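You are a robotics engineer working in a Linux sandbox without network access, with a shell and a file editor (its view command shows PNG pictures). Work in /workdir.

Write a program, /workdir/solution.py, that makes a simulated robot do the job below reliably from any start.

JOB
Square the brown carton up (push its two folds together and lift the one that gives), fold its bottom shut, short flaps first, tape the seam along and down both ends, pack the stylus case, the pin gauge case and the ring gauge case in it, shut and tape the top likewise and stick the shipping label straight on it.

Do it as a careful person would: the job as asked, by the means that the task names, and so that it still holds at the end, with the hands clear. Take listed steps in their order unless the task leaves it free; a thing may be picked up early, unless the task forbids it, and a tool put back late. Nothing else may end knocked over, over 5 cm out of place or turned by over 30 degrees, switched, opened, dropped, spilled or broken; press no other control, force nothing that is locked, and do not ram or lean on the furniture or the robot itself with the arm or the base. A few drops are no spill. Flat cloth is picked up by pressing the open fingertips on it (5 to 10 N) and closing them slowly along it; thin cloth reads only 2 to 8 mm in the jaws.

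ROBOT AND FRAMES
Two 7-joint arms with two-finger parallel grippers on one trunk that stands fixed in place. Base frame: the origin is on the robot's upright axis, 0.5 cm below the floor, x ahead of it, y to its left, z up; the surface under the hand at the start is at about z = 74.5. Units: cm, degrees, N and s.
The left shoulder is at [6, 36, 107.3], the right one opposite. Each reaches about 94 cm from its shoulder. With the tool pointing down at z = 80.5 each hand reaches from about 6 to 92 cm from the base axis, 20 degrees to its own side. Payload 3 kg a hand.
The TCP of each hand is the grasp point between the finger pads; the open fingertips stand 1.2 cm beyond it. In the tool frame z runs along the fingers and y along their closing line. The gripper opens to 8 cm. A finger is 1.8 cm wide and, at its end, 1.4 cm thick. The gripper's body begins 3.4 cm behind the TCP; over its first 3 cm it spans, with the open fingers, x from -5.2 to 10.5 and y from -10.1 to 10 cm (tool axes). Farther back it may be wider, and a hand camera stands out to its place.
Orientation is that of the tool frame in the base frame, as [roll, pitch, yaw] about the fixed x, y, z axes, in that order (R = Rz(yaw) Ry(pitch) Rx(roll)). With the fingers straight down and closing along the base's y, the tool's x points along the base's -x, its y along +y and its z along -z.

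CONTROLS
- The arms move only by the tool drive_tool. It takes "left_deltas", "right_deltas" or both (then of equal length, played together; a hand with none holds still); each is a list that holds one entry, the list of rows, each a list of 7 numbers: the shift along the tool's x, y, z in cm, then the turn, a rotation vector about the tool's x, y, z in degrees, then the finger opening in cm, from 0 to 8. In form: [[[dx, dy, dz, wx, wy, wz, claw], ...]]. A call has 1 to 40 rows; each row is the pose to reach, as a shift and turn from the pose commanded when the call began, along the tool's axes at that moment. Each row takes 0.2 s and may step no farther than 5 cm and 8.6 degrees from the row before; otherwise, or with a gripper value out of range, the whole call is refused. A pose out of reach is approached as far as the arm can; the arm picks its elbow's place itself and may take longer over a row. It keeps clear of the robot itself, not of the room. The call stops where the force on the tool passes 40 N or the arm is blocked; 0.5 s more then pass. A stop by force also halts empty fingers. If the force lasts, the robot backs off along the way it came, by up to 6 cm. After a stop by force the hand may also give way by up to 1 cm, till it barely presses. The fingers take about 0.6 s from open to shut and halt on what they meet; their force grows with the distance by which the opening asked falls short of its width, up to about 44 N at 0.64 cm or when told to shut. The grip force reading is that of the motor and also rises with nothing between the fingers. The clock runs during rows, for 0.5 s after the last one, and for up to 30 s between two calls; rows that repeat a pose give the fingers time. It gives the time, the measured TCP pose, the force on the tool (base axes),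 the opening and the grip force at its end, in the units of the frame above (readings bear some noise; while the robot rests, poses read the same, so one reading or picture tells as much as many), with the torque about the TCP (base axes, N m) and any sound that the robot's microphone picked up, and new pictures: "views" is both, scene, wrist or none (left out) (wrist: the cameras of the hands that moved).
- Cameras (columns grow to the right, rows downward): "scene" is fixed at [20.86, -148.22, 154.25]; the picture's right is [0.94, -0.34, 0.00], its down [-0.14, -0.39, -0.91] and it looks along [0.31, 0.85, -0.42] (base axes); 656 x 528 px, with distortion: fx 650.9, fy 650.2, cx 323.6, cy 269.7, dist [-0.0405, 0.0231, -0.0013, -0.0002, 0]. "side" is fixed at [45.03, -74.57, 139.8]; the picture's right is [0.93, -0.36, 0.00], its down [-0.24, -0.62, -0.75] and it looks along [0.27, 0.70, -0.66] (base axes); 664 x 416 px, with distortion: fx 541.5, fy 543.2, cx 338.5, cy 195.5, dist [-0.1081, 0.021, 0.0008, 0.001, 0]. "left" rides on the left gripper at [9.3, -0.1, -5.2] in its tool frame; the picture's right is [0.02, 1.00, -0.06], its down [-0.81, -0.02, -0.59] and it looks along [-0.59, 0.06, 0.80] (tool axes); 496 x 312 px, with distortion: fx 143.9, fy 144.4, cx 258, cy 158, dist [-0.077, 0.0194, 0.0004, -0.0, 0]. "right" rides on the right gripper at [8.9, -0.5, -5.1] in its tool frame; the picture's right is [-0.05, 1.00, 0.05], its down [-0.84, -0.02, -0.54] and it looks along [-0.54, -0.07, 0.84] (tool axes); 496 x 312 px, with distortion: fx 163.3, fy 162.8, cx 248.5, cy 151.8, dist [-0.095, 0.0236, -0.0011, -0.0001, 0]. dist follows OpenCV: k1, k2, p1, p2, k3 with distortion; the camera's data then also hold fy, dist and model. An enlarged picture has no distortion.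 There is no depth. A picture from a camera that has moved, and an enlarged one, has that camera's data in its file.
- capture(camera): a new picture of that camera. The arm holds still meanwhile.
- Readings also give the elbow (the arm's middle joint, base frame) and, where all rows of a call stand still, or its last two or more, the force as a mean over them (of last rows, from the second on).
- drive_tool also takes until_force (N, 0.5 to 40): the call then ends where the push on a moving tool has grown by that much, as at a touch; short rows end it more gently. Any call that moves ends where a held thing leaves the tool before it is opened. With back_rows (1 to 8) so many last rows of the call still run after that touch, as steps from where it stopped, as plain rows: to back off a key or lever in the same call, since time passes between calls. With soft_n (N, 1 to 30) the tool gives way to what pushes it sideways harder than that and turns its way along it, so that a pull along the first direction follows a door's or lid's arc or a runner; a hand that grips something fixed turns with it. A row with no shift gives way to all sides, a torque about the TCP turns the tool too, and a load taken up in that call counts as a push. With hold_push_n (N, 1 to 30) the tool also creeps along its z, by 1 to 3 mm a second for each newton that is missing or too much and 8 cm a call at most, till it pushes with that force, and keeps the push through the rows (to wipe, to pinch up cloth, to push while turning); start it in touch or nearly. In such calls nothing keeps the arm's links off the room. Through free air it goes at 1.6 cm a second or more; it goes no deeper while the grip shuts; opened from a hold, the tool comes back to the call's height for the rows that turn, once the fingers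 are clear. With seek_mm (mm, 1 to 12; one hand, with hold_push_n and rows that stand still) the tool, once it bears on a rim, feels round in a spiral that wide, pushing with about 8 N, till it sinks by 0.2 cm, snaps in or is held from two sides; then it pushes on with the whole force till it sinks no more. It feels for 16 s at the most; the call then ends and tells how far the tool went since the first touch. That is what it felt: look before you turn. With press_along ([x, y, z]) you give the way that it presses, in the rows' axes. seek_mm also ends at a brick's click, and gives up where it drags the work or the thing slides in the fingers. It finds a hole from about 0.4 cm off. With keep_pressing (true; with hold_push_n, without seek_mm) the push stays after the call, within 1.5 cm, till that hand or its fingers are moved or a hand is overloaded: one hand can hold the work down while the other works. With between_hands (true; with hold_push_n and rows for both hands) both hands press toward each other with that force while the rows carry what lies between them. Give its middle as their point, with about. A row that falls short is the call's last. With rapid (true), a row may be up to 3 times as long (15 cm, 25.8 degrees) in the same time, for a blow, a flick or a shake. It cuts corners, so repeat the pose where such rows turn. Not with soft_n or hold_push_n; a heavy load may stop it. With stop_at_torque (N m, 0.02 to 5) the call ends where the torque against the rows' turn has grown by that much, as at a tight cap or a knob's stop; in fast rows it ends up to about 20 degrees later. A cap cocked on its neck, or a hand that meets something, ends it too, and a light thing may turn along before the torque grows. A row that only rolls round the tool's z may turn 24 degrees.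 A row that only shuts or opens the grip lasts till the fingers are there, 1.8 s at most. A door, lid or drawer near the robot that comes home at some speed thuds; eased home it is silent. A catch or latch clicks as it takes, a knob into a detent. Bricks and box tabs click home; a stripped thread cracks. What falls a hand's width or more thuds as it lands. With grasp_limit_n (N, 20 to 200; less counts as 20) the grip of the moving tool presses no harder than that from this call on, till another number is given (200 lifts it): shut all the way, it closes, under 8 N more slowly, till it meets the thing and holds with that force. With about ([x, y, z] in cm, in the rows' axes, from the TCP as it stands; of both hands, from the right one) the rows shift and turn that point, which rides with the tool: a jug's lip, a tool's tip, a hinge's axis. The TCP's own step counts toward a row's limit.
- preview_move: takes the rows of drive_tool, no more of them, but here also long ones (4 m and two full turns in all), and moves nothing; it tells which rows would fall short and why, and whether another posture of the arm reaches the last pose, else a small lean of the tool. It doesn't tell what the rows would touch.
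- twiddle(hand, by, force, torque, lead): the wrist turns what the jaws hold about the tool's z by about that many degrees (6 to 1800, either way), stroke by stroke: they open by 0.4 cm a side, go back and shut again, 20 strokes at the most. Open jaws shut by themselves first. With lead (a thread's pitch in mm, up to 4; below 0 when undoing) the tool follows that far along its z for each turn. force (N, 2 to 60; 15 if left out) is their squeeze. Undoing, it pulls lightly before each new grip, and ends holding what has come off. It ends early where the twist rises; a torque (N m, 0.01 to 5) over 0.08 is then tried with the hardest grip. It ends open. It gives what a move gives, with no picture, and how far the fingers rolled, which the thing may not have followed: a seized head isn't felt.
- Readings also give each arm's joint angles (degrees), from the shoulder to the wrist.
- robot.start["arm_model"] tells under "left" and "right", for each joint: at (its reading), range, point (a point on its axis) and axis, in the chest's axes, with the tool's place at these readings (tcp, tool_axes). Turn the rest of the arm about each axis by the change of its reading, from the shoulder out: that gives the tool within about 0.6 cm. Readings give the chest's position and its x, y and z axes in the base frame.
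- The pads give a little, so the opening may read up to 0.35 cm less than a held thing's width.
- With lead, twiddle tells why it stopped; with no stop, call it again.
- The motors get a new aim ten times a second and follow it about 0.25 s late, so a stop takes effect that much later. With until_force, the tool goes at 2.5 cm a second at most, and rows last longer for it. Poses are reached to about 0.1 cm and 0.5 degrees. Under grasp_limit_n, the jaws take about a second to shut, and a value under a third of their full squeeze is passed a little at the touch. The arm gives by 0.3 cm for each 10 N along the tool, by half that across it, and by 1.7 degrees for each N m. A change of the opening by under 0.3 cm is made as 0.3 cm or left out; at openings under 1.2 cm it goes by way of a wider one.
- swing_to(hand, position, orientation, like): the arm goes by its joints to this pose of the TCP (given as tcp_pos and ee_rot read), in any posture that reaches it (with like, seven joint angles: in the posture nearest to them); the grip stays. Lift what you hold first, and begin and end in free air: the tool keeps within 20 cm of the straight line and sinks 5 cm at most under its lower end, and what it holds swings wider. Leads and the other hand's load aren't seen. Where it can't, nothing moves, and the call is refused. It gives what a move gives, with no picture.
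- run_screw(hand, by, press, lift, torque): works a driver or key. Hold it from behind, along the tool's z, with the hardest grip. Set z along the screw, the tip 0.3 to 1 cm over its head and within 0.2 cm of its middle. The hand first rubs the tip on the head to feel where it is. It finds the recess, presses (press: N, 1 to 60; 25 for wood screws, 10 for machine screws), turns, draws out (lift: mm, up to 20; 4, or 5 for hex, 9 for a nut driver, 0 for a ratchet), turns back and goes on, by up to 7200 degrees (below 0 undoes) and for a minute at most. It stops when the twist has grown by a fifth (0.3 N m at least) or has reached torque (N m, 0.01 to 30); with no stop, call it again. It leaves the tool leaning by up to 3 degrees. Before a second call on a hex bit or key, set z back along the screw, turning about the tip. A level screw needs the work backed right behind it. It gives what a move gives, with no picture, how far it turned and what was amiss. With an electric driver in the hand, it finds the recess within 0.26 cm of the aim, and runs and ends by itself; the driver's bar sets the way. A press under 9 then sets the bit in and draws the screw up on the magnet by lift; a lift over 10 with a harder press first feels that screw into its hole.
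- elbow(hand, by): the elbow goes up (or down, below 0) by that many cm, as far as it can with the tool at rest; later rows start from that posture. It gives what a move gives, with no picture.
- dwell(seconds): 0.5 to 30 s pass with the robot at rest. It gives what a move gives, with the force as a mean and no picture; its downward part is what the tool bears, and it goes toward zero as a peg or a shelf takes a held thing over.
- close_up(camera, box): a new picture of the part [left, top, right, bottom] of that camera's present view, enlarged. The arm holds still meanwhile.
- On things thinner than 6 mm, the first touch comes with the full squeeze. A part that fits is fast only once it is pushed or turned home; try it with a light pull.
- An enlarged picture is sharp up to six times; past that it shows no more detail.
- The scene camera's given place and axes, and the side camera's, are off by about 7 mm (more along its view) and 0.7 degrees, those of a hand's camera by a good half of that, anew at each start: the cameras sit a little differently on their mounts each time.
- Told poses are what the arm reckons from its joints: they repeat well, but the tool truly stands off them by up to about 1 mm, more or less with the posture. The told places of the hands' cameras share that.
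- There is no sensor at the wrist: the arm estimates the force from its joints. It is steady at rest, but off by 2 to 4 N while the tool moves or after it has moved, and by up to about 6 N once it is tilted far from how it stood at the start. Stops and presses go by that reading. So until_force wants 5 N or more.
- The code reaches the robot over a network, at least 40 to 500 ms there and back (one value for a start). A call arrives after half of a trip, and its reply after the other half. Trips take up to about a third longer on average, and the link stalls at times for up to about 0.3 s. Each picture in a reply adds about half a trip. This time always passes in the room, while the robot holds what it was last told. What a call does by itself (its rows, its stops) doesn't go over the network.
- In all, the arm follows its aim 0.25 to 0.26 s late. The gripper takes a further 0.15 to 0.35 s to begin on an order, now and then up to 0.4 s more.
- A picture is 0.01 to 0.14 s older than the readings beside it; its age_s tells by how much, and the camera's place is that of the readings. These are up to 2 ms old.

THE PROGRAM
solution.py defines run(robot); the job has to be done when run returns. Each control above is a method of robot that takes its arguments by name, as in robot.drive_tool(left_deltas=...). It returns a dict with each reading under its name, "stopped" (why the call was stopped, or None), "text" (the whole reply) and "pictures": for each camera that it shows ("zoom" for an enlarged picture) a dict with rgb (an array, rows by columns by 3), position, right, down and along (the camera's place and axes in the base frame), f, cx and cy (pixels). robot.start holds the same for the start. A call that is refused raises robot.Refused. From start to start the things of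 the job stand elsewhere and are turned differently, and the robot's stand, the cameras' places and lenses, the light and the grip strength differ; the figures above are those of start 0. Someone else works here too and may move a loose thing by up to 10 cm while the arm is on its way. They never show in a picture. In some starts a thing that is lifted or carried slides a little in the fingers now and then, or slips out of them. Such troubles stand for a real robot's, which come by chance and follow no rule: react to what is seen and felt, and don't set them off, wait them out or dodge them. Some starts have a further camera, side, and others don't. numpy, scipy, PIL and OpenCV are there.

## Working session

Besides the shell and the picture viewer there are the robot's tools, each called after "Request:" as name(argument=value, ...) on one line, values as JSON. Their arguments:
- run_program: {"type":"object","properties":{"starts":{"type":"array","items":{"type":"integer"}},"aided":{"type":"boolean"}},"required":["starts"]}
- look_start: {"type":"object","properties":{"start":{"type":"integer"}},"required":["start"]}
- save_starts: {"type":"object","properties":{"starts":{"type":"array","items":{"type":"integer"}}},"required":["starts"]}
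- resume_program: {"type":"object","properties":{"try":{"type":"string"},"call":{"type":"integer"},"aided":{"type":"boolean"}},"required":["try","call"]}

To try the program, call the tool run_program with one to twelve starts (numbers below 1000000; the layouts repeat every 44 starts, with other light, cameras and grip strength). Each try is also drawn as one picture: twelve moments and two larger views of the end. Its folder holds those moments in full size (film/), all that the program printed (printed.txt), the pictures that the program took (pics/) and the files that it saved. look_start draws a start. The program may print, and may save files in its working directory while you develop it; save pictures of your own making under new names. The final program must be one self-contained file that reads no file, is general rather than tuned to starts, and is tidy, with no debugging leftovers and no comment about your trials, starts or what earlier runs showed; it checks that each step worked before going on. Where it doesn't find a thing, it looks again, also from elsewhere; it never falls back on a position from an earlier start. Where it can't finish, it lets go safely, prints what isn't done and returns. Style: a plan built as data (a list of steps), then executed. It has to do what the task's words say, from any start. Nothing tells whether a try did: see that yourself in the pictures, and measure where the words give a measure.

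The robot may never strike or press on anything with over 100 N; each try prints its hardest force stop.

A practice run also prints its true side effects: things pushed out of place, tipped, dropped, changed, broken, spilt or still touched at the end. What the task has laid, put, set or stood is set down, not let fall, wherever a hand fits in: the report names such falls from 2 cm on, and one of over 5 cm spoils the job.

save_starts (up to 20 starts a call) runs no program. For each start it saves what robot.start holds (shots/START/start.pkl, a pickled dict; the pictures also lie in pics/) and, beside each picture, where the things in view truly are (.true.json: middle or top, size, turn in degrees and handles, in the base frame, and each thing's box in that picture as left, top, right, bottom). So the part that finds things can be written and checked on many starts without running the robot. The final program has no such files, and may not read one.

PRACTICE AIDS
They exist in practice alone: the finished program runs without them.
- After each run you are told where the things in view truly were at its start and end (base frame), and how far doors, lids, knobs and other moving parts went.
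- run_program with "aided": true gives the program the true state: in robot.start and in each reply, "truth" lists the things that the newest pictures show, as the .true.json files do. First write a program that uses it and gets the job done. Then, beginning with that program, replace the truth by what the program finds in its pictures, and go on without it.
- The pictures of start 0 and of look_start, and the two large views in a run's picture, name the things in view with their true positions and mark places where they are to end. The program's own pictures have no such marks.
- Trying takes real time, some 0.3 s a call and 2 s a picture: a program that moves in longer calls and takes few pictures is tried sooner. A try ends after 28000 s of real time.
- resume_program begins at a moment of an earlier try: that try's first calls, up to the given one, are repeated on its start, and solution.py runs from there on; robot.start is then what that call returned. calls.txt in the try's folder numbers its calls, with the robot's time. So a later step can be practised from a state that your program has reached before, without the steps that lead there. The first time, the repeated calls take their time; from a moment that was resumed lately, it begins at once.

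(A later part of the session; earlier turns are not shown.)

```bash
cd /workdir && cat src/10_geom.py src/20_rig.py src/45_ways.py
```

```text
"""Square up a carton, shut and tape its bottom, pack three cases, shut and tape its top and label it.

The job is the list PLAN at the end of this file. Units are cm, degrees, N and s; poses are 4 x 4 matrices
in the base frame.
"""
from collections import namedtuple
from copy import copy
from itertools import product

import cv2
import numpy as np
from scipy import ndimage
from scipy.spatial.transform import Rotation

X, Y, Z = np.eye(3)
LEFT, RIGHT = HANDS = ('left', 'right')
SIDE = {LEFT: 1, RIGHT: -1}
OTHER = {LEFT: RIGHT, RIGHT: LEFT}


class Failed(Exception):
    """A step did not do what it should."""


class OutOfReach(Failed):
    """An arm could not follow its way."""


# ---------------------------------------------------------------- geometry

def sin(degrees):
    return np.sin(np.radians(degrees))


def cos(degrees):
    return np.cos(np.radians(degrees))


def wrap(degrees, period=360):
    return (degrees + period / 2) % period - period / 2


def ramp(value, zero, one):
    return np.clip((value - zero) / (one - zero), 0, 1)


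def unit(v):
    return np.asarray(v, float) / np.linalg.norm(v)


def heading(yaw):
    return np.array([cos(yaw), sin(yaw), 0.])


def bearing(v):
    return np.degrees(np.arctan2(v[1], v[0]))


def rot(axis, degrees):
    return cv2.Rodrigues(unit(axis) * np.radians(degrees))[0]


def pose(place, turn=np.eye(3)):
    T = np.eye(4)
    T[:3, :3], T[:3, 3] = turn, place
    return T


def level(x, y, z, yaw):
    return pose([x, y, z], rot(Z, yaw))


def inverse(T):
    return pose(-T[:3, :3].T @ T[:3, 3], T[:3, :3].T)


def apply(T, points):
    return np.asarray(points, float) @ T[:3, :3].T + T[:3, 3]


def axes(z, x):
    """The tool's turn with its fingers along z and its camera toward x."""
    z = unit(z)
    x = unit(x - z * (x @ z))
    return np.column_stack([x, np.cross(z, x), z])


def down(yaw):
    """Fingers straight down, the camera looking along the yaw."""
    return axes(-Z, -heading(yaw))


def leaning(toward, lean):
    """Fingers tipped out of the vertical toward a level direction, the camera on the upper side."""
    return axes(toward * sin(lean) - Z * cos(lean), toward * cos(lean) + Z * sin(lean))


def shifted(T, by):
    return pose(T[:3, 3] + by, T[:3, :3])


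def apart(A, B):
    """The distance and the angle between two poses."""
    turn = np.clip((np.trace(A[:3, :3].T @ B[:3, :3]) - 1) / 2, -1, 1)
    return np.linalg.norm(A[:3, 3] - B[:3, 3]), np.degrees(np.arccos(turn))


def blend(A, B, share):
    turn = cv2.Rodrigues(A[:3, :3].T @ B[:3, :3])[0]
    return pose(A[:3, 3] + share * (B[:3, 3] - A[:3, 3]), A[:3, :3] @ cv2.Rodrigues(share * turn)[0])


def block(xs, ys, zs):
    return np.array(list(product(xs, ys, zs)), float)


def drum(x, y, radius, zs):
    return np.array([[x + radius * cos(a), y + radius * sin(a), z] for a in range(0, 360, 18) for z in zs])


# ---------------------------------------------------------------- the robot

FINGERTIP = 1.2
SHOULDER = {hand: np.array([6, 36 * SIDE[hand], 107.3]) for hand in HANDS}
POSTURE = [0., 0., 0., 120., 0., 60., 0.]


def stretch(hand, tools):
    """How far the wrist is from the shoulder, for one tool pose or many."""
    along = tools[..., :3, 2]
    arm = tools[..., :3, 3] - 20.7 * along - SHOULDER[hand]
    return np.hypot((arm * along).sum(-1), np.linalg.norm(np.cross(arm, along), axis=-1) - 8.8)


def within(hand, T, longest):
    """A pose, drawn toward the shoulder until the arm is stretched no farther than that."""
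    options = np.array([shifted(T, -by * heading(bearing(T[:3, 3] - SHOULDER[hand]))) for by in range(30)])
    return options[np.maximum(stretch(hand, options), longest).argmin()]


def rows(start, way):
    """A list of (pose, opening) as the rows that the robot takes."""
    steps = [(inverse(start) @ T, opening) for T, opening in way]
    return [[[float(v) for v in (*D[:3, 3], *Rotation.from_matrix(D[:3, :3]).as_rotvec(degrees=True), opening)]
             for D, opening in steps]]


class Rig:
    """The two hands and their cameras, driven by poses."""

    def __init__(self, robot):
        self.robot, self.reading, self.heard = robot, robot.start, ''
        self.aim = {hand: self.tool(hand) for hand in HANDS}
        self.claw = {hand: 8. for hand in HANDS}
        self.eyes = {hand: {'mount': np.zeros(6)} for hand in HANDS}

    def tool(self, hand):
        turn = Rotation.from_euler('xyz', self.reading[hand + '_ee_rot'], degrees=True)
        return pose(self.reading[hand + '_tcp_pos'], turn.as_matrix())

    def force(self, hand):
        return np.array(self.reading[hand + '_contact_force'])

    def opening(self, hand):
        return self.reading[hand + '_finger_gap']

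    def call(self, control, **arguments):
        try:
            reply = getattr(self.robot, control)(**arguments)
        except self.robot.Refused as refusal:
            raise Failed(f'{control} was refused: {refusal}') from None
        if 'left_tcp_pos' in reply:
            self.reading = reply
            self.heard += ' '.join(line for line in reply['text'].splitlines() if line.startswith('heard'))
        return reply

    def move(self, ways, speed=20, spin=42, **options):
        """Lead the hands in step through their stations, each a pose or (pose, opening).

        Speed is in cm/s and spin in degrees/s. Tells whether a touch that was asked for ended the move."""
        ways = {hand: way if isinstance(way, list) else [way] for hand, way in ways.items()}
        paths = {hand: [(self.aim[hand], self.claw[hand])] for hand in ways}
        for k in range(max(map(len, ways.values()))):
            legs = {}
            for hand, way in ways.items():
                start, opening = paths[hand][-1]
                goal = way[min(k, len(way) - 1)]
                legs[hand] = (start, *goal) if isinstance(goal, tuple) else (start, goal, opening)
            seconds = max(np.divide(apart(start, goal), (speed, spin)).max() for start, goal, _ in legs.values())
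            count = max(int(np.ceil(seconds / .2)), 1)
            for hand, (start, goal, opening) in legs.items():
                paths[hand] += [(blend(start, goal, (n + 1) / count), opening) for n in range(count)]
        paths = {hand: path[1:] for hand, path in paths.items()}
        while all(paths.values()):
            count = min([40] + [k for hand, path in paths.items() for k, (T, _) in enumerate(path[:40])
                                if apart(self.aim[hand], T)[1] > 165])
            if self.drive({hand: path[:count] for hand, path in paths.items()}, options):
                return True
            paths = {hand: path[count:] for hand, path in paths.items()}
        return False

    def drive(self, paths, options):
        deltas = {hand + '_deltas': rows(self.aim[hand], path) for hand, path in paths.items()}
        reply = self.call('drive_tool', **deltas, **options)
        stopped, short = reply['stopped'], False
        for hand, path in paths.items():
            self.aim[hand], self.claw[hand] = path[-1]
            distance, angle = apart(self.aim[hand], self.tool(hand))
            beyond = f'{hand} hand out of reach' in reply['text']
            short |= beyond and (distance > 1.2 or angle > 6)
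            if stopped or (distance > .35 or angle > 1.5) and (beyond or np.linalg.norm(self.force(hand)) < 4):
                self.aim[hand] = self.tool(hand)
        if stopped and 'as was asked' not in stopped:
            raise Failed(stopped)
        if short and not stopped:
            raise OutOfReach('a pose is out of reach')
        return bool(stopped)

    def shift(self, hand, by, speed=20, **options):
        return self.move({hand: shifted(self.aim[hand], by)}, speed, **options)

    def grip(self, hand, opening, **options):
        self.move({hand: [(self.aim[hand], opening)] * 3}, **options)
        return self.opening(hand)

    def swing(self, hand, T):
        """Go to a pose by the joints, into the arm's easiest posture."""
        self.call('swing_to', hand=hand, position=T[:3, 3].tolist(), like=POSTURE,
                  orientation=Rotation.from_matrix(T[:3, :3]).as_euler('xyz', degrees=True).tolist())
        self.aim[hand] = self.tool(hand)

    def look(self, hand, at=None):
        """A picture of a hand's camera, enlarged round some points if they are given."""
        eye, tool = self.eyes[hand], self.tool(hand)
        if at is None:
            picture = self.call('capture', camera=hand)['pictures'][hand]
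            eye['last'] = View(picture, self.tool(hand), self.opening(hand), eye)
            return eye['last']
        last = eye['last']
        pixels = last.pixels(last.flat(apply(last.tool @ inverse(tool), at)))
        size = np.array(last.clear.shape[::-1])
        half = size * np.clip((np.ptp(pixels, axis=0) / size).max() * .75, 1 / 12, 1 / 2)
        middle = np.clip((pixels.min(0) + pixels.max(0)) / 2, half, size - half)
        box = np.r_[middle - half, middle + half].round().astype(int).tolist()
        return View(self.call('close_up', camera=hand, box=box)['pictures']['zoom'], tool, self.opening(hand), eye)


# ---------------------------------------------------------------- the hands' stations, in the carton's frame

def placed(frame, stations):
    """Stations (pose, opening) of a frame, in the base frame."""
    if isinstance(stations, dict):
        return {hand: placed(frame, way) for hand, way in stations.items()}
    if isinstance(stations, list):
        return [placed(frame, station) for station in stations]
    return frame @ stations[0], stations[1]


def moved(station, by):
    return shifted(station[0], by), station[1]


def touching(turn, point, push):
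    """The pose in which the fingertips' foremost edge pushes on a point."""
    edge = turn @ [.7 * np.sign(round(turn[:, 0] @ push, 6)), 0, 1]
    return pose(point - .2 * push - edge, turn)


def eyeing(target, yaw, slant, distance):
    """The pose whose camera looks at a target along a yaw, slanted out of the vertical."""
    turn = rot(Z, yaw) @ rot(Y, 34 - slant) @ down(0)
    return pose(target - distance * (heading(yaw) * sin(slant) - Z * cos(slant)) - turn @ [9, 0, -5], turn)


def stop_fold(size, squeeze, corner=0):
    """The left fingers as a stop for the lower fold. The carton only buckles open if they meet its very middle."""
    height, lean = (np.interp(corner, (12, 60, 76), run) for run in ((.5, .9, 2.2), (10, 20, 27)))
    turn = rot(Y, -lean) @ down(0)
    return pose([squeeze - (size.length + size.width) / 2, 0, height] - turn @ [-.75, 0, 1.05], turn), 4


def lift_fold(size, corner, offset):
    """The edge of the right hand's outer pad on the fold that gives."""
    lean, opening = np.interp(corner, (12, 56, 76), (10, 24, 11)), np.interp(corner, (12, 64), (8, 4))
    fold = np.array([(size.length - size.width) / 2 + size.width * cos(corner), 0, .4 + size.width * sin(corner)])
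    turn = axes(-X * sin(lean) - Z * cos(lean), -Y)
    return pose(fold + offset - turn @ [0, -opening / 2, FINGERTIP], turn), opening


def raise_tube(size, corner, tilt, lift):
    """The right hand on a short bottom flap of the carton while that is tipped upright."""
    across = heading(corner)
    pinch = pose((size.length / 2 + .2 / sin(corner)) * X + 2.7 * across + (size.tube - 1.1) * Z,
                 axes(-Z - across, -across))
    return shifted(tipped(size, corner, tilt) @ pinch, lift * Z)


def push_short(size, rim, hand, bend, off=0.):
    """One fingertip rolls on a short flap, the other stands round the sharp corner so that the carton can't turn away.

    The fingertip bears beside the flap's middle until the carton is square, and nearer to it from then on."""
    inward, opening = -SIDE[hand] * X, size.width / 2 - 1.5 + np.clip(off - 1.2, 0, 1.5)
    along, push = inward * sin(bend) + Z * cos(bend), inward * cos(bend) - Z * sin(bend)
    turn, yaw = leaning(inward, 68), np.interp(bend, (17, 40), (10, -1))
    hinge = (rim - .4) * Z + SIDE[hand] * ([size.length / 2 + .2, 2.2, 0] + opening / 2 * heading(90 + yaw))
    edge = hinge + 3.2 * along - (.4 + off + 1.4 * sin(max(22 - bend, 0))) * push
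    return pose(edge - turn @ [-.7, 0, 1], rot(Z, yaw) @ turn), opening


def hold_down(span, rim, bend, radius):
    """Height and opening of a hand whose two fingers bend two facing flaps, without sliding on them."""
    return (rim + radius * cos(bend) + .2 * sin(bend) + FINGERTIP,
            min(8, span + .4 - 2 * radius * sin(bend) + .4 * cos(bend)))


def hold_shorts(size, rim, bend):
    radius = min((size.length / 2 - 3.8) / sin(60), size.flap - .3)
    height, opening = hold_down(size.length, rim - .4, bend, radius)
    return pose([0, size.width / 2 - 4.2, height], axes(-Z, Y)), opening


def hold_longs(size, rim, bend):
    height, opening = hold_down(size.width, rim, bend, (size.width / 2 - 3.7) / sin(42))
    return pose([1.8 - size.length / 2, 0, height], down(0)), opening


def ride_long(size, rim, hand, bend, off=None):
    """A hand's fingers lying on a long flap's edge. They bear down on it, which keeps the carton from tipping."""
    inward = -SIDE[hand] * Y
    along, push = inward * sin(bend) + Z * cos(bend), inward * cos(bend) - Z * sin(bend)
    turn = leaning(inward, np.interp(bend, (10, 45, 70, 90), (86, 72, 62, 46)))
    off = -np.interp(bend, (12, 30, 50, 80), (.8, .5, .3, .2)) if off is None else off
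    point = -(size.width / 2 + .2) * inward + (rim + off) * Z + size.flap * along - .2 * push
    return pose(point - turn @ [-.9, 0, .2], turn), 8


def roll_tape(grasp, x, z, tilt):
    """The right hand with the gun upright over the seam and the middle of its roller at x and z."""
    turn = rot(Y, tilt) @ np.column_stack([-Z, X, -Y])
    return pose([x, 0, z] - turn @ ROLLER, turn) @ grasp, 0


def show_gun(size, grasp):
    """The gun upright beside the carton, clear of its flaps."""
    return moved(roll_tape(grasp, 0, size.tube + 3, 0), -12 * Y)


def tape_course(size, rim):
    """The roller's course as (x, z, tilt): to the far wall, up it, along the seam, down the near wall, to the cut."""
    end, top = size.length / 2 + .4, rim + .2
    return {'start': [(end + 3, top + 4, 5), (end + 3, top - 5, 5)],
            'up': [(end + .3, top - 5, 2), (end + .3, top, 2), (end + .3, top + 1.3, -3), (end - 1.2, top + 1.25, -5),
                   (end - 2.2, top + 1, -5), (end - 3, top + 1, -5)],
            'along': [(0, top + .9, -35), (2.2 - end, top + .6, -55)],
            'down': [(-end - .75, top + .6, -60), (-end - 2, top + .1, -62), (-end - 2.2, top - 1.6, -65),
                     (-end - 1.3, top - 1.8, -65), (-end - 1.2, top - 5.2, -65)],
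            'cut': [(-end - 1.3, top - 5.2, tilt) for tilt in (-55, -45, -35)],
            'off': [(-end - 5, top - 4.5, -35), (-end - 5, top + 4, -35)]}


def steady(size, rim):
    """The left hand on a long flap, beside the tape."""
    return pose([0, size.width / 2 - 1.2, rim + 1.25], leaning(-Y, 45)), 7


def roll_over(size, hand, roll, off):
    """A hand on a long wall while the carton rolls about the line between the two hands, the frame's y."""
    inward, tilt = -SIDE[hand] * Y, np.interp(roll, (0, 180), (45, -18))
    turn = axes(inward * cos(tilt) - Z * sin(tilt), -Z)
    point = -inward * (size.width / 2 + .4 + off) + .7 * np.sign(tilt) * Z
    return pose([0, 0, 0], rot(Y, roll)) @ touching(turn, point, inward), 8


# What a stage of the work needs: the hands' stations, the points that loads sweep and those on the bench.
Needs = namedtuple('Needs', 'stations swept footing yaws')


def needs_to_open(size):
    half, stand = (size.length + size.width) / 2, pose([(cos(57) - 1) * size.width / 2, 0, 0])
    footing = block(np.linspace(-half, half, 18), np.linspace(-size.tube / 2, size.tube / 2, 13), (0,))
    return Needs({LEFT: [stop_fold(size, -2), stop_fold(size, 0, 60), stop_fold(size, -3, 76)],
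                  RIGHT: [lift_fold(size, 2, 2 * X), lift_fold(size, 64, X), lift_fold(size, 130, -Z)]
                  + [(stand @ raise_tube(size, 57, tilt, 0) @ pose(-3 * Z), 3) for tilt in (90, 45, 0)]},
                 np.r_[footing, block((-half - 4,), np.linspace(-12, 12, 13), (4,))], footing * .85, range(-122, -49, 6))


def footing_of(size, margin=0.):
    return block(np.linspace(-1, 1, 12), np.linspace(-1, 1, 9), (0,)) * [size.length / 2 + margin, size.width / 2 + margin, 0]


def needs_for_shorts(size, rim):
    stations = {hand: [push_short(size, rim, hand, 0, 4), push_short(size, rim, hand, 110)] for hand in HANDS}
    return Needs(stations, footing_of(size, 3), footing_of(size, 3), range(60, 109, 6))


def needs_to_seal(size, rim, grasp, roll_height=None):
    course = [station for part in tape_course(size, rim).values() for station in (part[0], part[-1])]
    taping = [roll_tape(grasp, *station) for station in course]
    stations = {hand: [ride_long(size, rim, hand, bend) for bend in (0, 90)] for hand in HANDS}
    stations[LEFT] += [hold_shorts(size, rim, 90), hold_longs(size, rim, 90), steady(size, rim)]
    stations[RIGHT] += taping
    for hand, roll in product(HANDS, range(0, 181, 45) if roll_height else ()):
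        stations[hand].append(moved(roll_over(size, hand, roll, 2), (roll_height + 6 * sin(roll)) * Z))
    gun = np.concatenate([apply(T @ inverse(grasp), np.concatenate(GUN_PARTS)) for T, _ in taping])
    return Needs(stations, np.r_[footing_of(size, 3), gun], footing_of(size, 4), range(-12, 25, 6))
```

```bash
cd /workdir && cat src/25_shapes.py src/50_bench.py
```

```text
# ---------------------------------------------------------------- shapes of the hand and the things

def hand_parts(opening):
    """Convex parts that enclose the fingers and the gripper's body, in the tool frame."""
    inner = opening / 2 - .4
    fingers = [np.r_[block((-1.3, 1.3), (s * inner, s * (inner + 2.2)), (1.7,)),
                     block((-1.6, 1.6), (s * inner, s * (inner + 3.8)), (-3.5,))] for s in (1, -1)]
    return fingers + [block((-3, 2.6), (-10.4, 10.4), (-3.2, -5))]


def hand_points(opening):
    """Points on the fingers, the gripper, its camera and the wrist, in the tool frame."""
    reach = opening / 2
    return np.r_[block((-.9, .9), (-reach - 1.4, reach + 1.4), (1.2,)), block((0,), (-reach - 2.6, reach + 2.6), (-2.5,)),
                 block((-2.4, 2.4), np.linspace(-10.2, 10.2, 9), (-3.5, -9)), block((-5.2,), (-2, 2), (-5, -9.5)),
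                 block((7, 10.5), (-1.2, 1.2), (-4, -6.4)), drum(0, 0, 5.5, (-14, -20, -27))[::2]]


def skin(bodies):
    """Points spread through convex bodies."""
    return np.concatenate([np.linspace(body[:, None], body, 9).reshape(-1, 3) for body in bodies])


def flat_carton(values):
    """The flat carton. Its x runs from the fold that stays to the fold that gives."""
    x, y, yaw, z, length, breadth, width = values
    a, b, rise = length / 2, breadth / 2, .035 * width
    lower = block((-a + .3, a - width - .3), (-b, b), (0, .4))
    upper = block((width - a + .3, a - .3), (-b, b), (rise + .4, rise + .8))
    slant = np.r_[block((.3,), (.45 - b, b - .45), (0, .4)), block((width - .3,), (.45 - b, b - .45), (rise, rise + .4))]
    return [apply(level(x, y, z, yaw), part) for part in (lower, upper, slant + [-a, 0, .4], slant + [a - width, 0, 0])]


class Size(namedtuple('Size', 'length width height')):
    """The carton's measures between its creases."""

    @property
    def flap(self):
        return self.width / 2 + .2

    @property
    def tube(self):
        return self.height + 2 * self.flap


def open_carton(size, rim, lying=False):
    """The shape of the opened carton, its x along the seam and its upper flaps hinged at the height rim.

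    Its values are x, y, yaw, z, the angle of its corners and the bends of the short and the long flaps."""
    def shape(values):
        x, y, yaw, z, corner, short, long = values
        along, across = size.length / 2 * X, size.width / 2 * heading(corner)
        walls, flaps, slab = [], [], block((-1, 1), (-1, 1), (0, 1))
        for side, (out, hinge, bend, drop) in product((1, -1), ((along, across, short, .4), (across, along, long, 0))):
            inward = -side * unit(out - unit(hinge) * (out @ unit(hinge)))
            foot = side * out - .2 * inward
            edges = [hinge - .35 * unit(hinge), .2 * (inward * cos(bend) - Z * sin(bend)),
                     size.flap * (inward * sin(bend) + Z * cos(bend))]
            walls.append(foot + slab @ [hinge, .2 * inward, (rim if short else rim + size.flap - .2) * Z])
            flaps.append(foot + (rim - drop) * Z + slab @ edges)
        parts = [np.concatenate(walls)] + flaps * bool(short)
        frame = level(x, y, z, yaw) @ (tipped(size, corner, 90) if lying else np.eye(4))
        return [apply(frame, part) for part in parts]
    return shape


def tipped(size, corner, tilt):
    """The standing carton's frame when it is tipped about its seam and just touches the bench."""
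    middle = size.tube / 2 * cos(tilt) + (size.width * sin(corner) / 2 + .4) * sin(tilt)
    return pose(middle * Z, rot(X, tilt)) @ pose(-size.tube / 2 * Z)


def rigid(*parts):
    """A shape with the values x, y, yaw, z and scale."""
    return lambda values: [apply(frame_of(values), part * values[4]) for part in parts]


def frame_of(values):
    return level(*values[[0, 1, 3, 2]])


def box(length, width, height):
    return rigid(block((-length / 2, length / 2), (-width / 2, width / 2), (0, height)))


# The tape gun lies on its side; its x runs from the middle of the handle to the head.
HANDLE = block((-6, 6.8), (-1.1, 1.1), (1.4, 4.4))
ROLL = drum(12.8, 2.7, 5.5, (.5, 5.3))
ROLLER = np.array([23.4, -3.6, 2.9])
PLATE = np.r_[drum(*ROLLER[:2], .9, (0, .3)), block((7.2, 14.2), (-2, 4.4), (0, .3))]
GUN_PARTS = HANDLE, ROLL, PLATE, np.r_[drum(*ROLLER[:2], 1.3, (.5, 5.3)), block((15,), (-2.5, 0), (.5, 5.3))]


def gun_grasp(along=5, depth=2.6, droop=8):
    """The right hand's pose on the gun's handle."""
    return pose([along, 0, depth], down(0) @ rot(Y, -droop))


# What a thing looks like, after how many degrees it looks the same again, and the room it takes up.
Kind = namedtuple('Kind', 'shape colour symmetry bulk')
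GUN, FEEDER, PINS, STYLI, RING = 'tape gun', 'label feeder', 'pin gauge case', 'stylus case', 'ring gauge case'
CASES = {STYLI: (10.8, 3.2, 2.55), PINS: (8.4, 4.5, 2.95), RING: (5.3, 5.3, 3.15)}
KINDS = {
    GUN: Kind(rigid(HANDLE, drum(12.8, 2.7, 3.7, (5.4,))), 'red', 360, rigid(*GUN_PARTS)),
    FEEDER: Kind(box(11.4, 11.4, 7.4), 'black', 90, box(13.5, 13.5, 7.6)),
    PINS: Kind(box(*CASES[PINS]), 'red', 180, box(*CASES[PINS])),
    STYLI: Kind(box(*CASES[STYLI]), 'blue', 180, box(*CASES[STYLI])),
    RING: Kind(box(*CASES[RING]), 'brown', 90, box(*CASES[RING])),
}
WIDTHS = {GUN: 2.2, **{name: size[1] for name, size in CASES.items()}}


# ---------------------------------------------------------------- room on the bench

def cells(points):
    return tuple(np.clip(np.int32(points[..., k] - AREA[0, 0, k] + .5), 0, AREA.shape[k] - 1) for k in (0, 1))


def lowest(points):
    """The lowest of the points over each patch of ground."""
    points = points[np.argsort(points[:, 2])]
    return points[np.unique(np.floor(points[:, :2] / 1.5), axis=0, return_index=True)[1]]


def spread(frames, points):
    """The points in each of many frames."""
    return points @ np.swapaxes(frames[..., :3, :3], -1, -2) + frames[..., None, :3, 3]


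def sweep(stations):
    return np.concatenate([apply(T, hand_points(opening)) for T, opening in stations])


def strain(hand, tools, longest=66):
    """By how much the worst of some poses is too near to the shoulder or too far from it."""
    lengths = stretch(hand, tools)
    return np.maximum(np.maximum(29 - lengths, lengths - longest), 0).max(-1)


class Bench:
    """What stands where on the bench, and where there is room to work."""

    def __init__(self, z, edge, leaflet, clutter, things):
        self.z, self.edge, self.clutter, self.things = z, edge, clutter, things
        frame, half = leaflet
        self.leaflet = [apply(frame, block((0, 4), (-half, half), (k - 1.5, k))) for k in np.arange(1.5, 29, 1.5)]
        self.clutter &= self.heights(self.bulk(things), 6) <= z

    def bulk(self, names):
        return [body for name in names for body in KINDS[name].bulk(self.things[name])]

    def fixtures(self):
        return self.leaflet + self.bulk(name for name in self.things if name not in CASES)

    def cases(self):
        return [name for name in CASES if name in self.things]

    def heights(self, bodies, margin):
        """How high the bodies reach within a margin of each cm of the area."""
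        tops = np.zeros(AREA.shape[:2], np.float32)
        for body in sorted(bodies, key=lambda body: body[:, 2].max()):
            hull = cv2.convexHull(np.int32((body - AREA[0, 0])[:, 1::-1] * 16))
            cv2.fillConvexPoly(tops, hull, float(body[:, 2].max()), shift=4)
        return cv2.dilate(tops, cv2.getStructuringElement(cv2.MORPH_ELLIPSE, (2 * margin + 1,) * 2))

    def crowding(self, bodies, points, margins=(1, 2, 4)):
        """For each set of points, the share of the margins round the bodies that it enters."""
        at = cells(points)
        return np.mean([(self.heights(bodies, m)[at] + m / 2 > points[..., 2]).any(-1) for m in margins], 0)

    def overhang(self, points):
        return np.maximum(self.edge[1] - points @ self.edge[0], 0).max(-1)

    def trouble(self, points):
        """What it costs to sweep each set of points: fixtures must stay clear, cases would have to be set aside."""
        return (40 * self.crowding(self.fixtures(), points) ** 3
                + sum(4 * self.crowding(self.bulk([name]), points, (2, 2, 2, 4)) for name in self.cases()))

    def in_the_way(self, points):
        return [name for name in self.cases() if self.crowding(self.bulk([name]), points, (2,))]

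    def spot(self, needs, present, symmetry):
        """The best frame for a stage of the work, and the points that the stage sweeps there."""
        choices = block(range(40, 78, 2), range(-40, 21, 2), needs.yaws)
        yaw = np.mean(needs.yaws) + wrap(present[2] - np.mean(needs.yaws), symmetry)
        choices = np.r_[choices, [[*present[:2], np.clip(yaw, needs.yaws[0] - 3, needs.yaws[-1] + 3)]]]
        frames = np.array([level(x, y, self.z, yaw) for x, y, yaw in choices])
        effort = np.linalg.norm(choices[:, :2] - present[:2], axis=1) + abs(choices[:, 2] - yaw) / 6
        costs = (.08 * effort + (effort > .1) + 4 * self.overhang(spread(frames, needs.footing))
                 + ((choices[:, 2] - np.mean(needs.yaws)) / 25) ** 2 + ((choices[:, 1] + 10) / 20) ** 2)
        for hand, stations in needs.stations.items():
            costs += strain(hand, frames[:, None] @ np.array([T for T, _ in stations])) ** 2 / 2
        points = lowest(np.r_[needs.swept, sweep(needs.stations[LEFT] + needs.stations[RIGHT])])
        few = np.argsort(costs)[:1500]
        costs = costs[few] + self.trouble(spread(frames[few], points))
        best = frames[few[costs.argmin()]]
        self.cost = costs.min()
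        return best, apply(best, points)

    def route(self, start, goal, footing):
        """Frames that slide a footing from one (x, y, yaw) to another, if need be turning it on a third spot."""
        def steps(*stops):
            return np.concatenate([np.linspace(a, b, 9)[1:] for a, b in zip(stops, stops[1:])])
        routes = [steps(*np.linspace(start, goal, 4))]
        for via in (start + goal)[:2] / 2 + block(range(-15, 16, 3), range(-18, 19, 3), (0,))[:, :2]:
            routes.append(steps(start, np.r_[via, start[2]], np.r_[via, goal[2]], goal))
        routes = np.array(routes)
        frames = np.array([[level(x, y, self.z, yaw) for x, y, yaw in route] for route in routes])
        points = spread(frames[:, 1:], footing).reshape(len(routes), -1, 3)
        costs = (.1 * np.linalg.norm(np.diff(routes[..., :2], axis=1), axis=2).sum(1) + self.trouble(points)
                 + 40 * (self.heights(self.fixtures(), 0)[cells(points)] > self.z).sum(1) ** .5
                 + 4 * self.overhang(frames[..., :3, 3] - 9 * self.edge[0]))
        return list(frames[costs.argmin()]), points[costs.argmin()]

    def free_places(self, swept, bodies):
        """Places for a case on bare bench or mat, clear of swept points and bodies, each with its room."""
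        taken = self.clutter | (self.heights(self.fixtures() + bodies, 2) > 0) | (AREA @ self.edge[0] < self.edge[1])
        low = np.zeros_like(taken)
        low[cells(swept[swept[:, 2] < self.z + 7])] = True
        room, distance = ndimage.distance_transform_edt(~taken), ndimage.distance_transform_edt(~low)
        free = ((room >= 7) & (distance >= 10))[::2, ::2]
        return AREA[::2, ::2][free] + self.z * Z, (np.minimum(room, 10) + np.minimum(distance, 24) / 3)[::2, ::2][free]
```

```bash
cd /workdir && cat src/60_job.py
```

```text
# ---------------------------------------------------------------- looking, travelling and carrying

def twist(hand, T):
    """By how many degrees a pose turns the wrist farther than is easy."""
    arm = bearing(T[:3, 3] - SHOULDER[hand])
    return max(abs(wrap(SIDE[hand] * (bearing(np.cross(T[:3, 1], Z)) - arm) + 30)) - 110, 0)


def underway(A, B, share):
    """A pose between two others that never turns the hand through facing backward."""
    a, b = (cv2.Rodrigues(T[:3, :3] @ down(0).T)[0] for T in (A, B))
    return pose(A[:3, 3] + share * (B[:3, 3] - A[:3, 3]), cv2.Rodrigues(a + share * (b - a))[0] @ down(0))


class Load(namedtuple('Load', 'name grasp')):
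    """A thing in a hand, with the hand's pose in the thing's frame."""

    def bodies(self):
        return [apply(inverse(self.grasp), body) for body in KINDS[self.name].bulk(np.array([0, 0, 0, 0, 1.]))]


class Worker:
    """Knows the bench and the carton, and moves the hands and the things about between them."""

    def __init__(self, robot):
        self.rig = Rig(robot)
        self.bench = self.size = self.carton = None
        self.state, self.rim = 'flat', 0
        self.held, self.homes = {}, {}

    def shape(self):
        return flat_carton if self.state == 'flat' else open_carton(self.size, self.rim, self.state == 'lying')

    def bodies(self):
        return self.shape()(self.carton)

    def frame(self, yaw=None):
        """The carton's frame; of its two likes the one that points nearest to a yaw."""
        if yaw is not None:
            self.carton[2] = yaw + wrap(self.carton[2] - yaw, 180)
        return frame_of(self.carton)

    def way_to(self, hand, station):
        """A way for a hand and its load over the top of everything on the bench."""
        ceiling = max(np.concatenate(self.bodies())[:, 2].max(), self.carton[3] + 8) + 3
        start, (goal, opening) = self.rig.aim[hand], station
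        points = np.concatenate([hand_points(8)] + (self.held[hand].bodies() if hand in self.held else []))

        def raised(T, longest):
            return within(hand, shifted(T, max(ceiling - apply(T, points)[:, 2].min(), 0) * Z), longest)
        A, B = raised(start, 69), raised(goal, 69)
        return [A] + [(raised(underway(A, B, k / 4), 66), opening) for k in (1, 2, 3)] + [B, goal]

    def travel(self, goals):
        """Take hands to their stations; an arm that can't follow in a line goes by its joints."""
        hands = [hand for hand in goals if max(apart(self.rig.aim[hand], goals[hand][0])) > .5]
        pace = (14, 30) if self.held else (20, 42)
        try:
            if hands:
                self.rig.move({hand: self.way_to(hand, goals[hand]) for hand in hands}, *pace)
        except OutOfReach:
            for hand in sorted(hands, key=lambda hand: -goals[hand][0][2, 3]):
                way = self.way_to(hand, goals[hand])
                if len(hands) > 1:
                    self.travel({hand: goals[hand]})
                else:
                    self.rig.swing(hand, within(hand, shifted(way[-2], 4 * Z), 66))
                    self.rig.move({hand: [(way[-2], goals[hand][1]), way[-1]]}, *pace)

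    def lookout(self, hand, aside=0):
        """Where a hand waits and watches the carton."""
        x, y, _, z = self.carton[:4]
        place = [max(x - 18, 38), y + SIDE[hand] * (28 + aside), z + 40]
        return pose(place, rot(Z, -35 * SIDE[hand]) @ rot(Y, -16) @ down(0)), 0

    def reach(self, hand, goal, opening):
        """Take one hand to a pose while the other keeps out of its way."""
        other = OTHER[hand]
        aside = max(SIDE[other] * (goal[1, 3] - self.carton[1]) + 4, 0)
        self.travel({hand: (goal, opening), other: self.lookout(other, aside)})

    def rest(self):
        self.travel({hand: self.lookout(hand) for hand in HANDS})
        for hand in HANDS:
            if np.abs(self.rig.reading[hand + '_joint angles'])[[0, 2, 4]].max() > 75:
                self.rig.swing(hand, self.rig.aim[hand])

    def watch(self, slack=(0, 0, 0)):
        """Step back and see how the carton and the things stand now. Slack is for its corners and flaps."""
        for attempt in range(2):
            self.rest()
            if attempt:
                self.rig.move({hand: shifted(self.rig.aim[hand], [-3, 4 * SIDE[hand], 7]) for hand in HANDS})
            views = [self.rig.look(hand) for hand in HANDS]
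            _, values = search(self.shape(), self.carton, 'card', views, 12 + 8 * attempt, range(-36, 37, 6), cell=1)
            support, values = fit(self.shape(), values, (3, 3, 15, 0, *slack), 'card', views, (3, 2, 1.4, 1, .6, .4))
            self.report('carton', support, values, self.shape(), views)
            if support > .5:
                self.carton = values
                return self.review(views)
        raise Failed('the carton does not stand as it should')

    def report(self, *_):
        pass

    def without(self, views, name):
        """The views with the carton and all things but one left out."""
        others = self.bodies() + self.bench.bulk(set(self.bench.things) - {name, FEEDER})
        return [view.without(others) for view in views]

    def review(self, views):
        """Follow the loose things that are no longer where they were."""
        for name in set(self.bench.things) - {FEEDER}:
            kind, values = KINDS[name], self.bench.things[name]
            clear = [view for view in self.without(views, name) if view.read(view.clear, skin(kind.shape(values))).mean() > .9]
            if clear:
                here, there = (find_near(kind, values, clear, radius) for radius in (1, 13))
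                if there[0] > max(here[0] + .15, .45):
                    self.bench.things[name] = there[1]
                    self.report(name + ' moved', *there, kind.shape, clear)
        return views

    def sight(self, hand, name):
        """Look at a thing from a hand near it, and tell how far it is from where it was."""
        kind, known = KINDS[name], self.bench.things[name]
        views = self.without([self.rig.look(hand)], name)
        score, values = max(find_near(kind, known, views, 2), find_near(kind, known, views, 13),
                            key=lambda match: match[0] - .01 * np.linalg.norm((match[1] - known)[:2]))
        self.report(name, score, values, kind.shape, views)
        if score < .42:
            self.seek(name)
            return np.inf
        views = [self.rig.look(hand, np.concatenate(kind.shape(values)))]
        support, values = fit(kind.shape, values, [1, 1, 10, 0, .05], kind.colour, views, (.8, .5, .3))
        self.report(name, support, values, kind.shape, views)
        values[2] = known[2] + wrap(values[2] - known[2], kind.symmetry)
        self.bench.things[name] = values
        return np.linalg.norm((values - known)[:3] / [1, 1, 6])

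    def seek(self, name):
        """Search the whole bench for a thing."""
        views = self.without(self.overview(), name)
        self.bench.things[name] = self.identify(name, views, self.bench.z)

    def overview(self):
        """Pictures of the whole bench from both hands, the near part first."""
        views = []
        for pitch in (-8, 18):
            stations = {hand: (pose([38, 24 * SIDE[hand] - 4, 119], rot(Z, yaw) @ rot(Y, -pitch) @ down(0)), 0)
                        for hand, yaw in ((LEFT, -20), (RIGHT, 0))}
            self.rig.move(stations) if views or self.carton is None else self.travel(stations)
            views += [self.rig.look(hand) for hand in HANDS]
        return views

    def identify(self, name, views, z):
        """Pick a thing out of an overview; enlarged pictures decide between close matches."""
        kind = KINDS[name]
        matches = find_anywhere(kind, views, z)
        rivals = [m for k, m in enumerate(matches) if m[0] > matches[0][0] - .15
                  and all(np.linalg.norm((m[1] - better[1])[:2]) > 4 for better in matches[:k])]
        for k, (score, values) in enumerate(rivals if len(rivals) > 1 else []):
            close = [self.rig.look(hand, np.concatenate(kind.shape(values))) for hand in HANDS]
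            support, values = fit(kind.shape, values, [1, 1, 10, 0, .05], kind.colour, close, (1, .6, .4))
            self.report(name + ' rival', support, values, kind.shape, close)
            rivals[k] = score + support, values
        score, values = max(rivals, key=lambda match: match[0])
        self.report(name, score, values, kind.shape, [])
        if score < .3:
            raise Failed(f'the {name} is not to be seen')
        return values

    # ------------------------------------------------------------ loose things

    def hindrance(self, hand, tools, opening, name):
        """What speaks against each of some poses of a hand at a thing."""
        tools = np.array(tools)
        bodies = self.bench.leaflet + self.bodies() + self.bench.bulk(set(self.bench.things) - {name})
        wrists = tools[:, None, :3, 3] - 20.7 * tools[:, None, :3, 2]
        forearms = wrists + np.linspace(.1, .4, 8)[:, None] * (SHOULDER[hand] + 11 * Z - wrists) - 9 * Z
        points = np.concatenate([spread(tools, hand_points(opening)), forearms], 1)
        return (30 * self.bench.crowding(bodies, points, (0, 1, 2)) ** 3 + 30 * (points[..., 2].min(1) < self.bench.z + .2)
                + strain(hand, tools[:, None], 67) ** 3 / 2 + np.array([twist(hand, T) for T in tools]) / 4)

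    def grasps(self, name):
        """Ways to take a thing as (cost, hand, grasp in the thing's frame, opening), the best first."""
        if name == GUN:
            return [(0, RIGHT, gun_grasp(), 6)]
        values = self.bench.things[name]
        length, width, height = np.multiply(CASES[name], values[4])
        shifts = (0,) if name == RING else (0, length / 4, -length / 4)
        forms = list(product(range(0, 360, KINDS[name].symmetry), range(-45, 21, 5), (0, -12, 12), shifts))
        grasps = [pose([shift, 0, height - .6 + abs(roll) / 30], rot(Z, yaw) @ rot(X, roll) @ rot(Y, -pitch) @ down(0))
                  for yaw, pitch, roll, shift in forms]
        awkward = np.array([abs(pitch) / 20 + abs(roll) / 4 + abs(shift) / 2 for _, pitch, roll, shift in forms])
        found = []
        for hand, opening in product(HANDS, (min(width + 3, 8), width + 1.4)):
            costs = self.hindrance(hand, frame_of(values) @ grasps, opening, name) + awkward + (opening < width + 2)
            found += [(cost + (hand == RIGHT), hand, grasp, opening) for cost, grasp in zip(costs, grasps)]
        return sorted(found, key=lambda way: way[0])

    def take(self, name):
        """Pick a thing up. Gives the hand."""
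        rig = self.rig
        for _ in range(6):
            cost, hand, grasp, opening = self.grasps(name)[0]
            if cost > 11:
                self.draw_near(name)
                continue
            goal = frame_of(self.bench.things[name]) @ grasp
            self.reach(hand, shifted(goal @ pose(-4 * Z), (11 if name == GUN else 5) * Z), 8)
            if self.sight(hand, name) > 1.5:
                continue
            goal = frame_of(self.bench.things[name]) @ grasp
            rig.move({hand: [(goal @ pose(-4 * Z), opening)] * 3})
            if not rig.move({hand: goal}, 6, until_force=12):
                if abs(rig.grip(hand, 0) / WIDTHS[name] - 1) < .22:
                    self.held[hand] = Load(name, grasp)
                    self.homes.setdefault(name, self.bench.things.pop(name))
                    rig.move({hand: shifted(goal @ pose(-2 * Z), 4 * Z)}, 8)
                    return hand
                rig.grip(hand, opening)
            rig.move({hand: goal @ pose(-5 * Z)})
        raise Failed(f'the {name} could not be picked up')

    def set_down(self, hand, values):
        """Put what a hand holds on the bench."""
        rig, (name, grasp) = self.rig, self.held[hand]
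        goal = frame_of(values) @ grasp
        self.reach(hand, shifted(goal, 3 * Z), 0)
        rig.move({hand: shifted(goal, -.15 * Z)}, 2.5, until_force=8)
        rig.grip(hand, min(WIDTHS[name] + 3, 8))
        del self.held[hand]
        self.bench.things[name] = values.copy()
        rig.move({hand: rig.aim[hand] @ pose(-6 * Z)})

    def draw_near(self, name):
        """Drag a case that no hand can close on toward the robot, with the fingertips on its lid."""
        rig = self.rig

        def choose():
            values = self.bench.things[name]
            length, width, height = np.multiply(CASES[name], values[4])
            ways = []
            for hand, share in product(HANDS, (0, -.4, .4)):
                point = apply(frame_of(values), [share * (length - width), 0, height])
                yaw = bearing(point - SHOULDER[hand])
                forms = list(product((0, -30, 30), range(0, 41, 5)))
                tools = [touching(rot(Z, yaw + turn) @ rot(Y, -pitch) @ down(0), point, -Z) for turn, pitch in forms]
                costs = self.hindrance(hand, tools, 0, name) + np.abs(forms).sum(1) / 30 + 3 * abs(share)
                ways.append((costs.min(), hand, tools[costs.argmin()], yaw))
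            return min(ways, key=lambda way: way[0])[1:]
        hand, goal, yaw = choose()
        self.reach(hand, shifted(goal @ pose(-5 * Z), 4 * Z), 8)
        before = self.bench.things[name]
        if self.sight(hand, name) > 1.5:
            return
        values = self.bench.things[name]
        goal = shifted(goal, np.r_[(values - before)[:2], 0])
        pulls = [-9 * heading(yaw + turn) for turn in (0, -20, 20, -40, 40, -60, 60)]
        points = np.r_[skin(KINDS[name].bulk(values)), sweep([(goal, 0)])]
        others = self.bench.leaflet + self.bodies() + self.bench.bulk(set(self.bench.things) - {name})
        pull = min(pulls, key=lambda by: self.bench.crowding(others, np.linspace(points, points + by, 6)).sum())
        rig.move({hand: [(shifted(goal, 2 * Z), 0)] * 3})
        rig.shift(hand, -3 * Z, 1.5, until_force=6)
        rig.move({hand: [shifted(rig.aim[hand], -.2 * Z), shifted(rig.aim[hand], pull - .2 * Z)]}, 4)
        rig.shift(hand, 4 * Z)
        values[:2] += pull[:2]

    def set_aside(self, name, swept):
        """Put a case down where the work doesn't sweep."""
        start = self.bench.things[name]
        hand = self.take(name)
        places, room = self.bench.free_places(swept, self.bodies() + self.bench.bulk(self.bench.cases()))
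        costs = np.linalg.norm(places - [52, 26 * SIDE[hand], self.bench.z], axis=1) / 8 - room
        options = [(costs[k], np.r_[places[k, :2], start[2] + turn, start[3:]])
                   for k in np.argsort(costs)[:60] for turn in range(-90, 91, 30)] + [(20, start)]
        tools = [frame_of(values) @ self.held[hand].grasp for _, values in options]
        costs = (self.hindrance(hand, tools, 8, name) + [cost for cost, _ in options]
                 + [abs(bearing(np.cross(T[:3, 1], Z))) / 60 for T in tools])
        self.set_down(hand, options[costs.argmin()][1])

    # ------------------------------------------------------------ the carton's place

    def settle(self, needs, slack=(0, 0, 0)):
        """Bring the carton to a spot with room for the next stage, setting aside cases that are in the way."""
        flat = self.state == 'flat'
        for _ in range(8):
            spot, swept = self.bench.spot(needs, self.carton, 360 if flat else 180)
            start = self.carton[:3].copy()
            goal = np.r_[spot[:2, 3], start[2] + wrap(bearing(spot[:, 0]) - start[2], 360 if flat else 180)]
            there = np.linalg.norm((goal - start) / [1, 1, 5]) < 1.6
            self.report('spot', self.bench.cost, goal, None, [])
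            if not there:
                footing = lowest(apply(inverse(self.frame()), skin(self.bodies()))) * [1, 1, 0]
                route, crossed = self.bench.route(start, goal, footing)
                swept = np.r_[swept, crossed]
            cases = self.bench.in_the_way(swept)
            if cases:
                self.set_aside(min(cases, key=lambda name: self.grasps(name)[0][0]), swept)
            elif there:
                return
            else:
                (self.drag if flat else self.lead)(route)
                self.carton[:3] = goal
            self.watch(slack)
        raise Failed('no room could be made for the carton')

    def best_hold(self, holds, route):
        """The hand and the hold on the carton that follow a route most easily."""
        def cost(choice):
            hand, hold = choice
            tools = np.array([self.frame()] + route) @ hold
            return (self.hindrance(hand, tools, 8, None).max() + strain(hand, tools, 55) / 10
                    + max(abs(bearing(np.cross(T[:3, 1], Z))) for T in tools) / 90)
        return min(product(HANDS, holds), key=cost)

    def drag(self, route):
        """Slide the flat carton along, with the open fingertips pressed on its middle."""
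        rig, top = self.rig, .8 + .035 * self.size.width + FINGERTIP
        hand, hold = self.best_hold([pose(top * Z, down(yaw)) for yaw in range(0, 360, 20)], route)
        self.reach(hand, shifted(self.frame() @ hold, 1.5 * Z), 8)
        rig.move({hand: shifted(self.frame() @ hold, -.45 * Z)}, 2)
        rig.move({hand: [shifted(frame @ hold, -.45 * Z) for frame in route]}, 7, 25)
        rig.shift(hand, 4 * Z)

    def lead(self, route):
        """Slide the standing carton along by one of its long flaps."""
        rig, size = self.rig, self.size
        holds = [pose([0, side * (size.width / 2 + .2) * sin(self.carton[4]), self.rim + size.flap - 1.2], down(yaw))
                 for side in (1, -1) for yaw in (0, 180)]
        hand, hold = self.best_hold(holds, route)
        self.travel({hand: (shifted(self.frame() @ hold, 4 * Z), 4), OTHER[hand]: self.lookout(OTHER[hand], 10)})
        rig.move({hand: self.frame() @ hold}, 6)
        if not .15 < rig.grip(hand, 0) < .9:
            raise Failed('the flap is not between the fingers')
        rig.move({hand: [shifted(frame @ hold, .5 * Z) for frame in [self.frame()] + route] + [route[-1] @ hold]}, 7, 25)
        rig.grip(hand, 4)
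        rig.shift(hand, 5 * Z)
```

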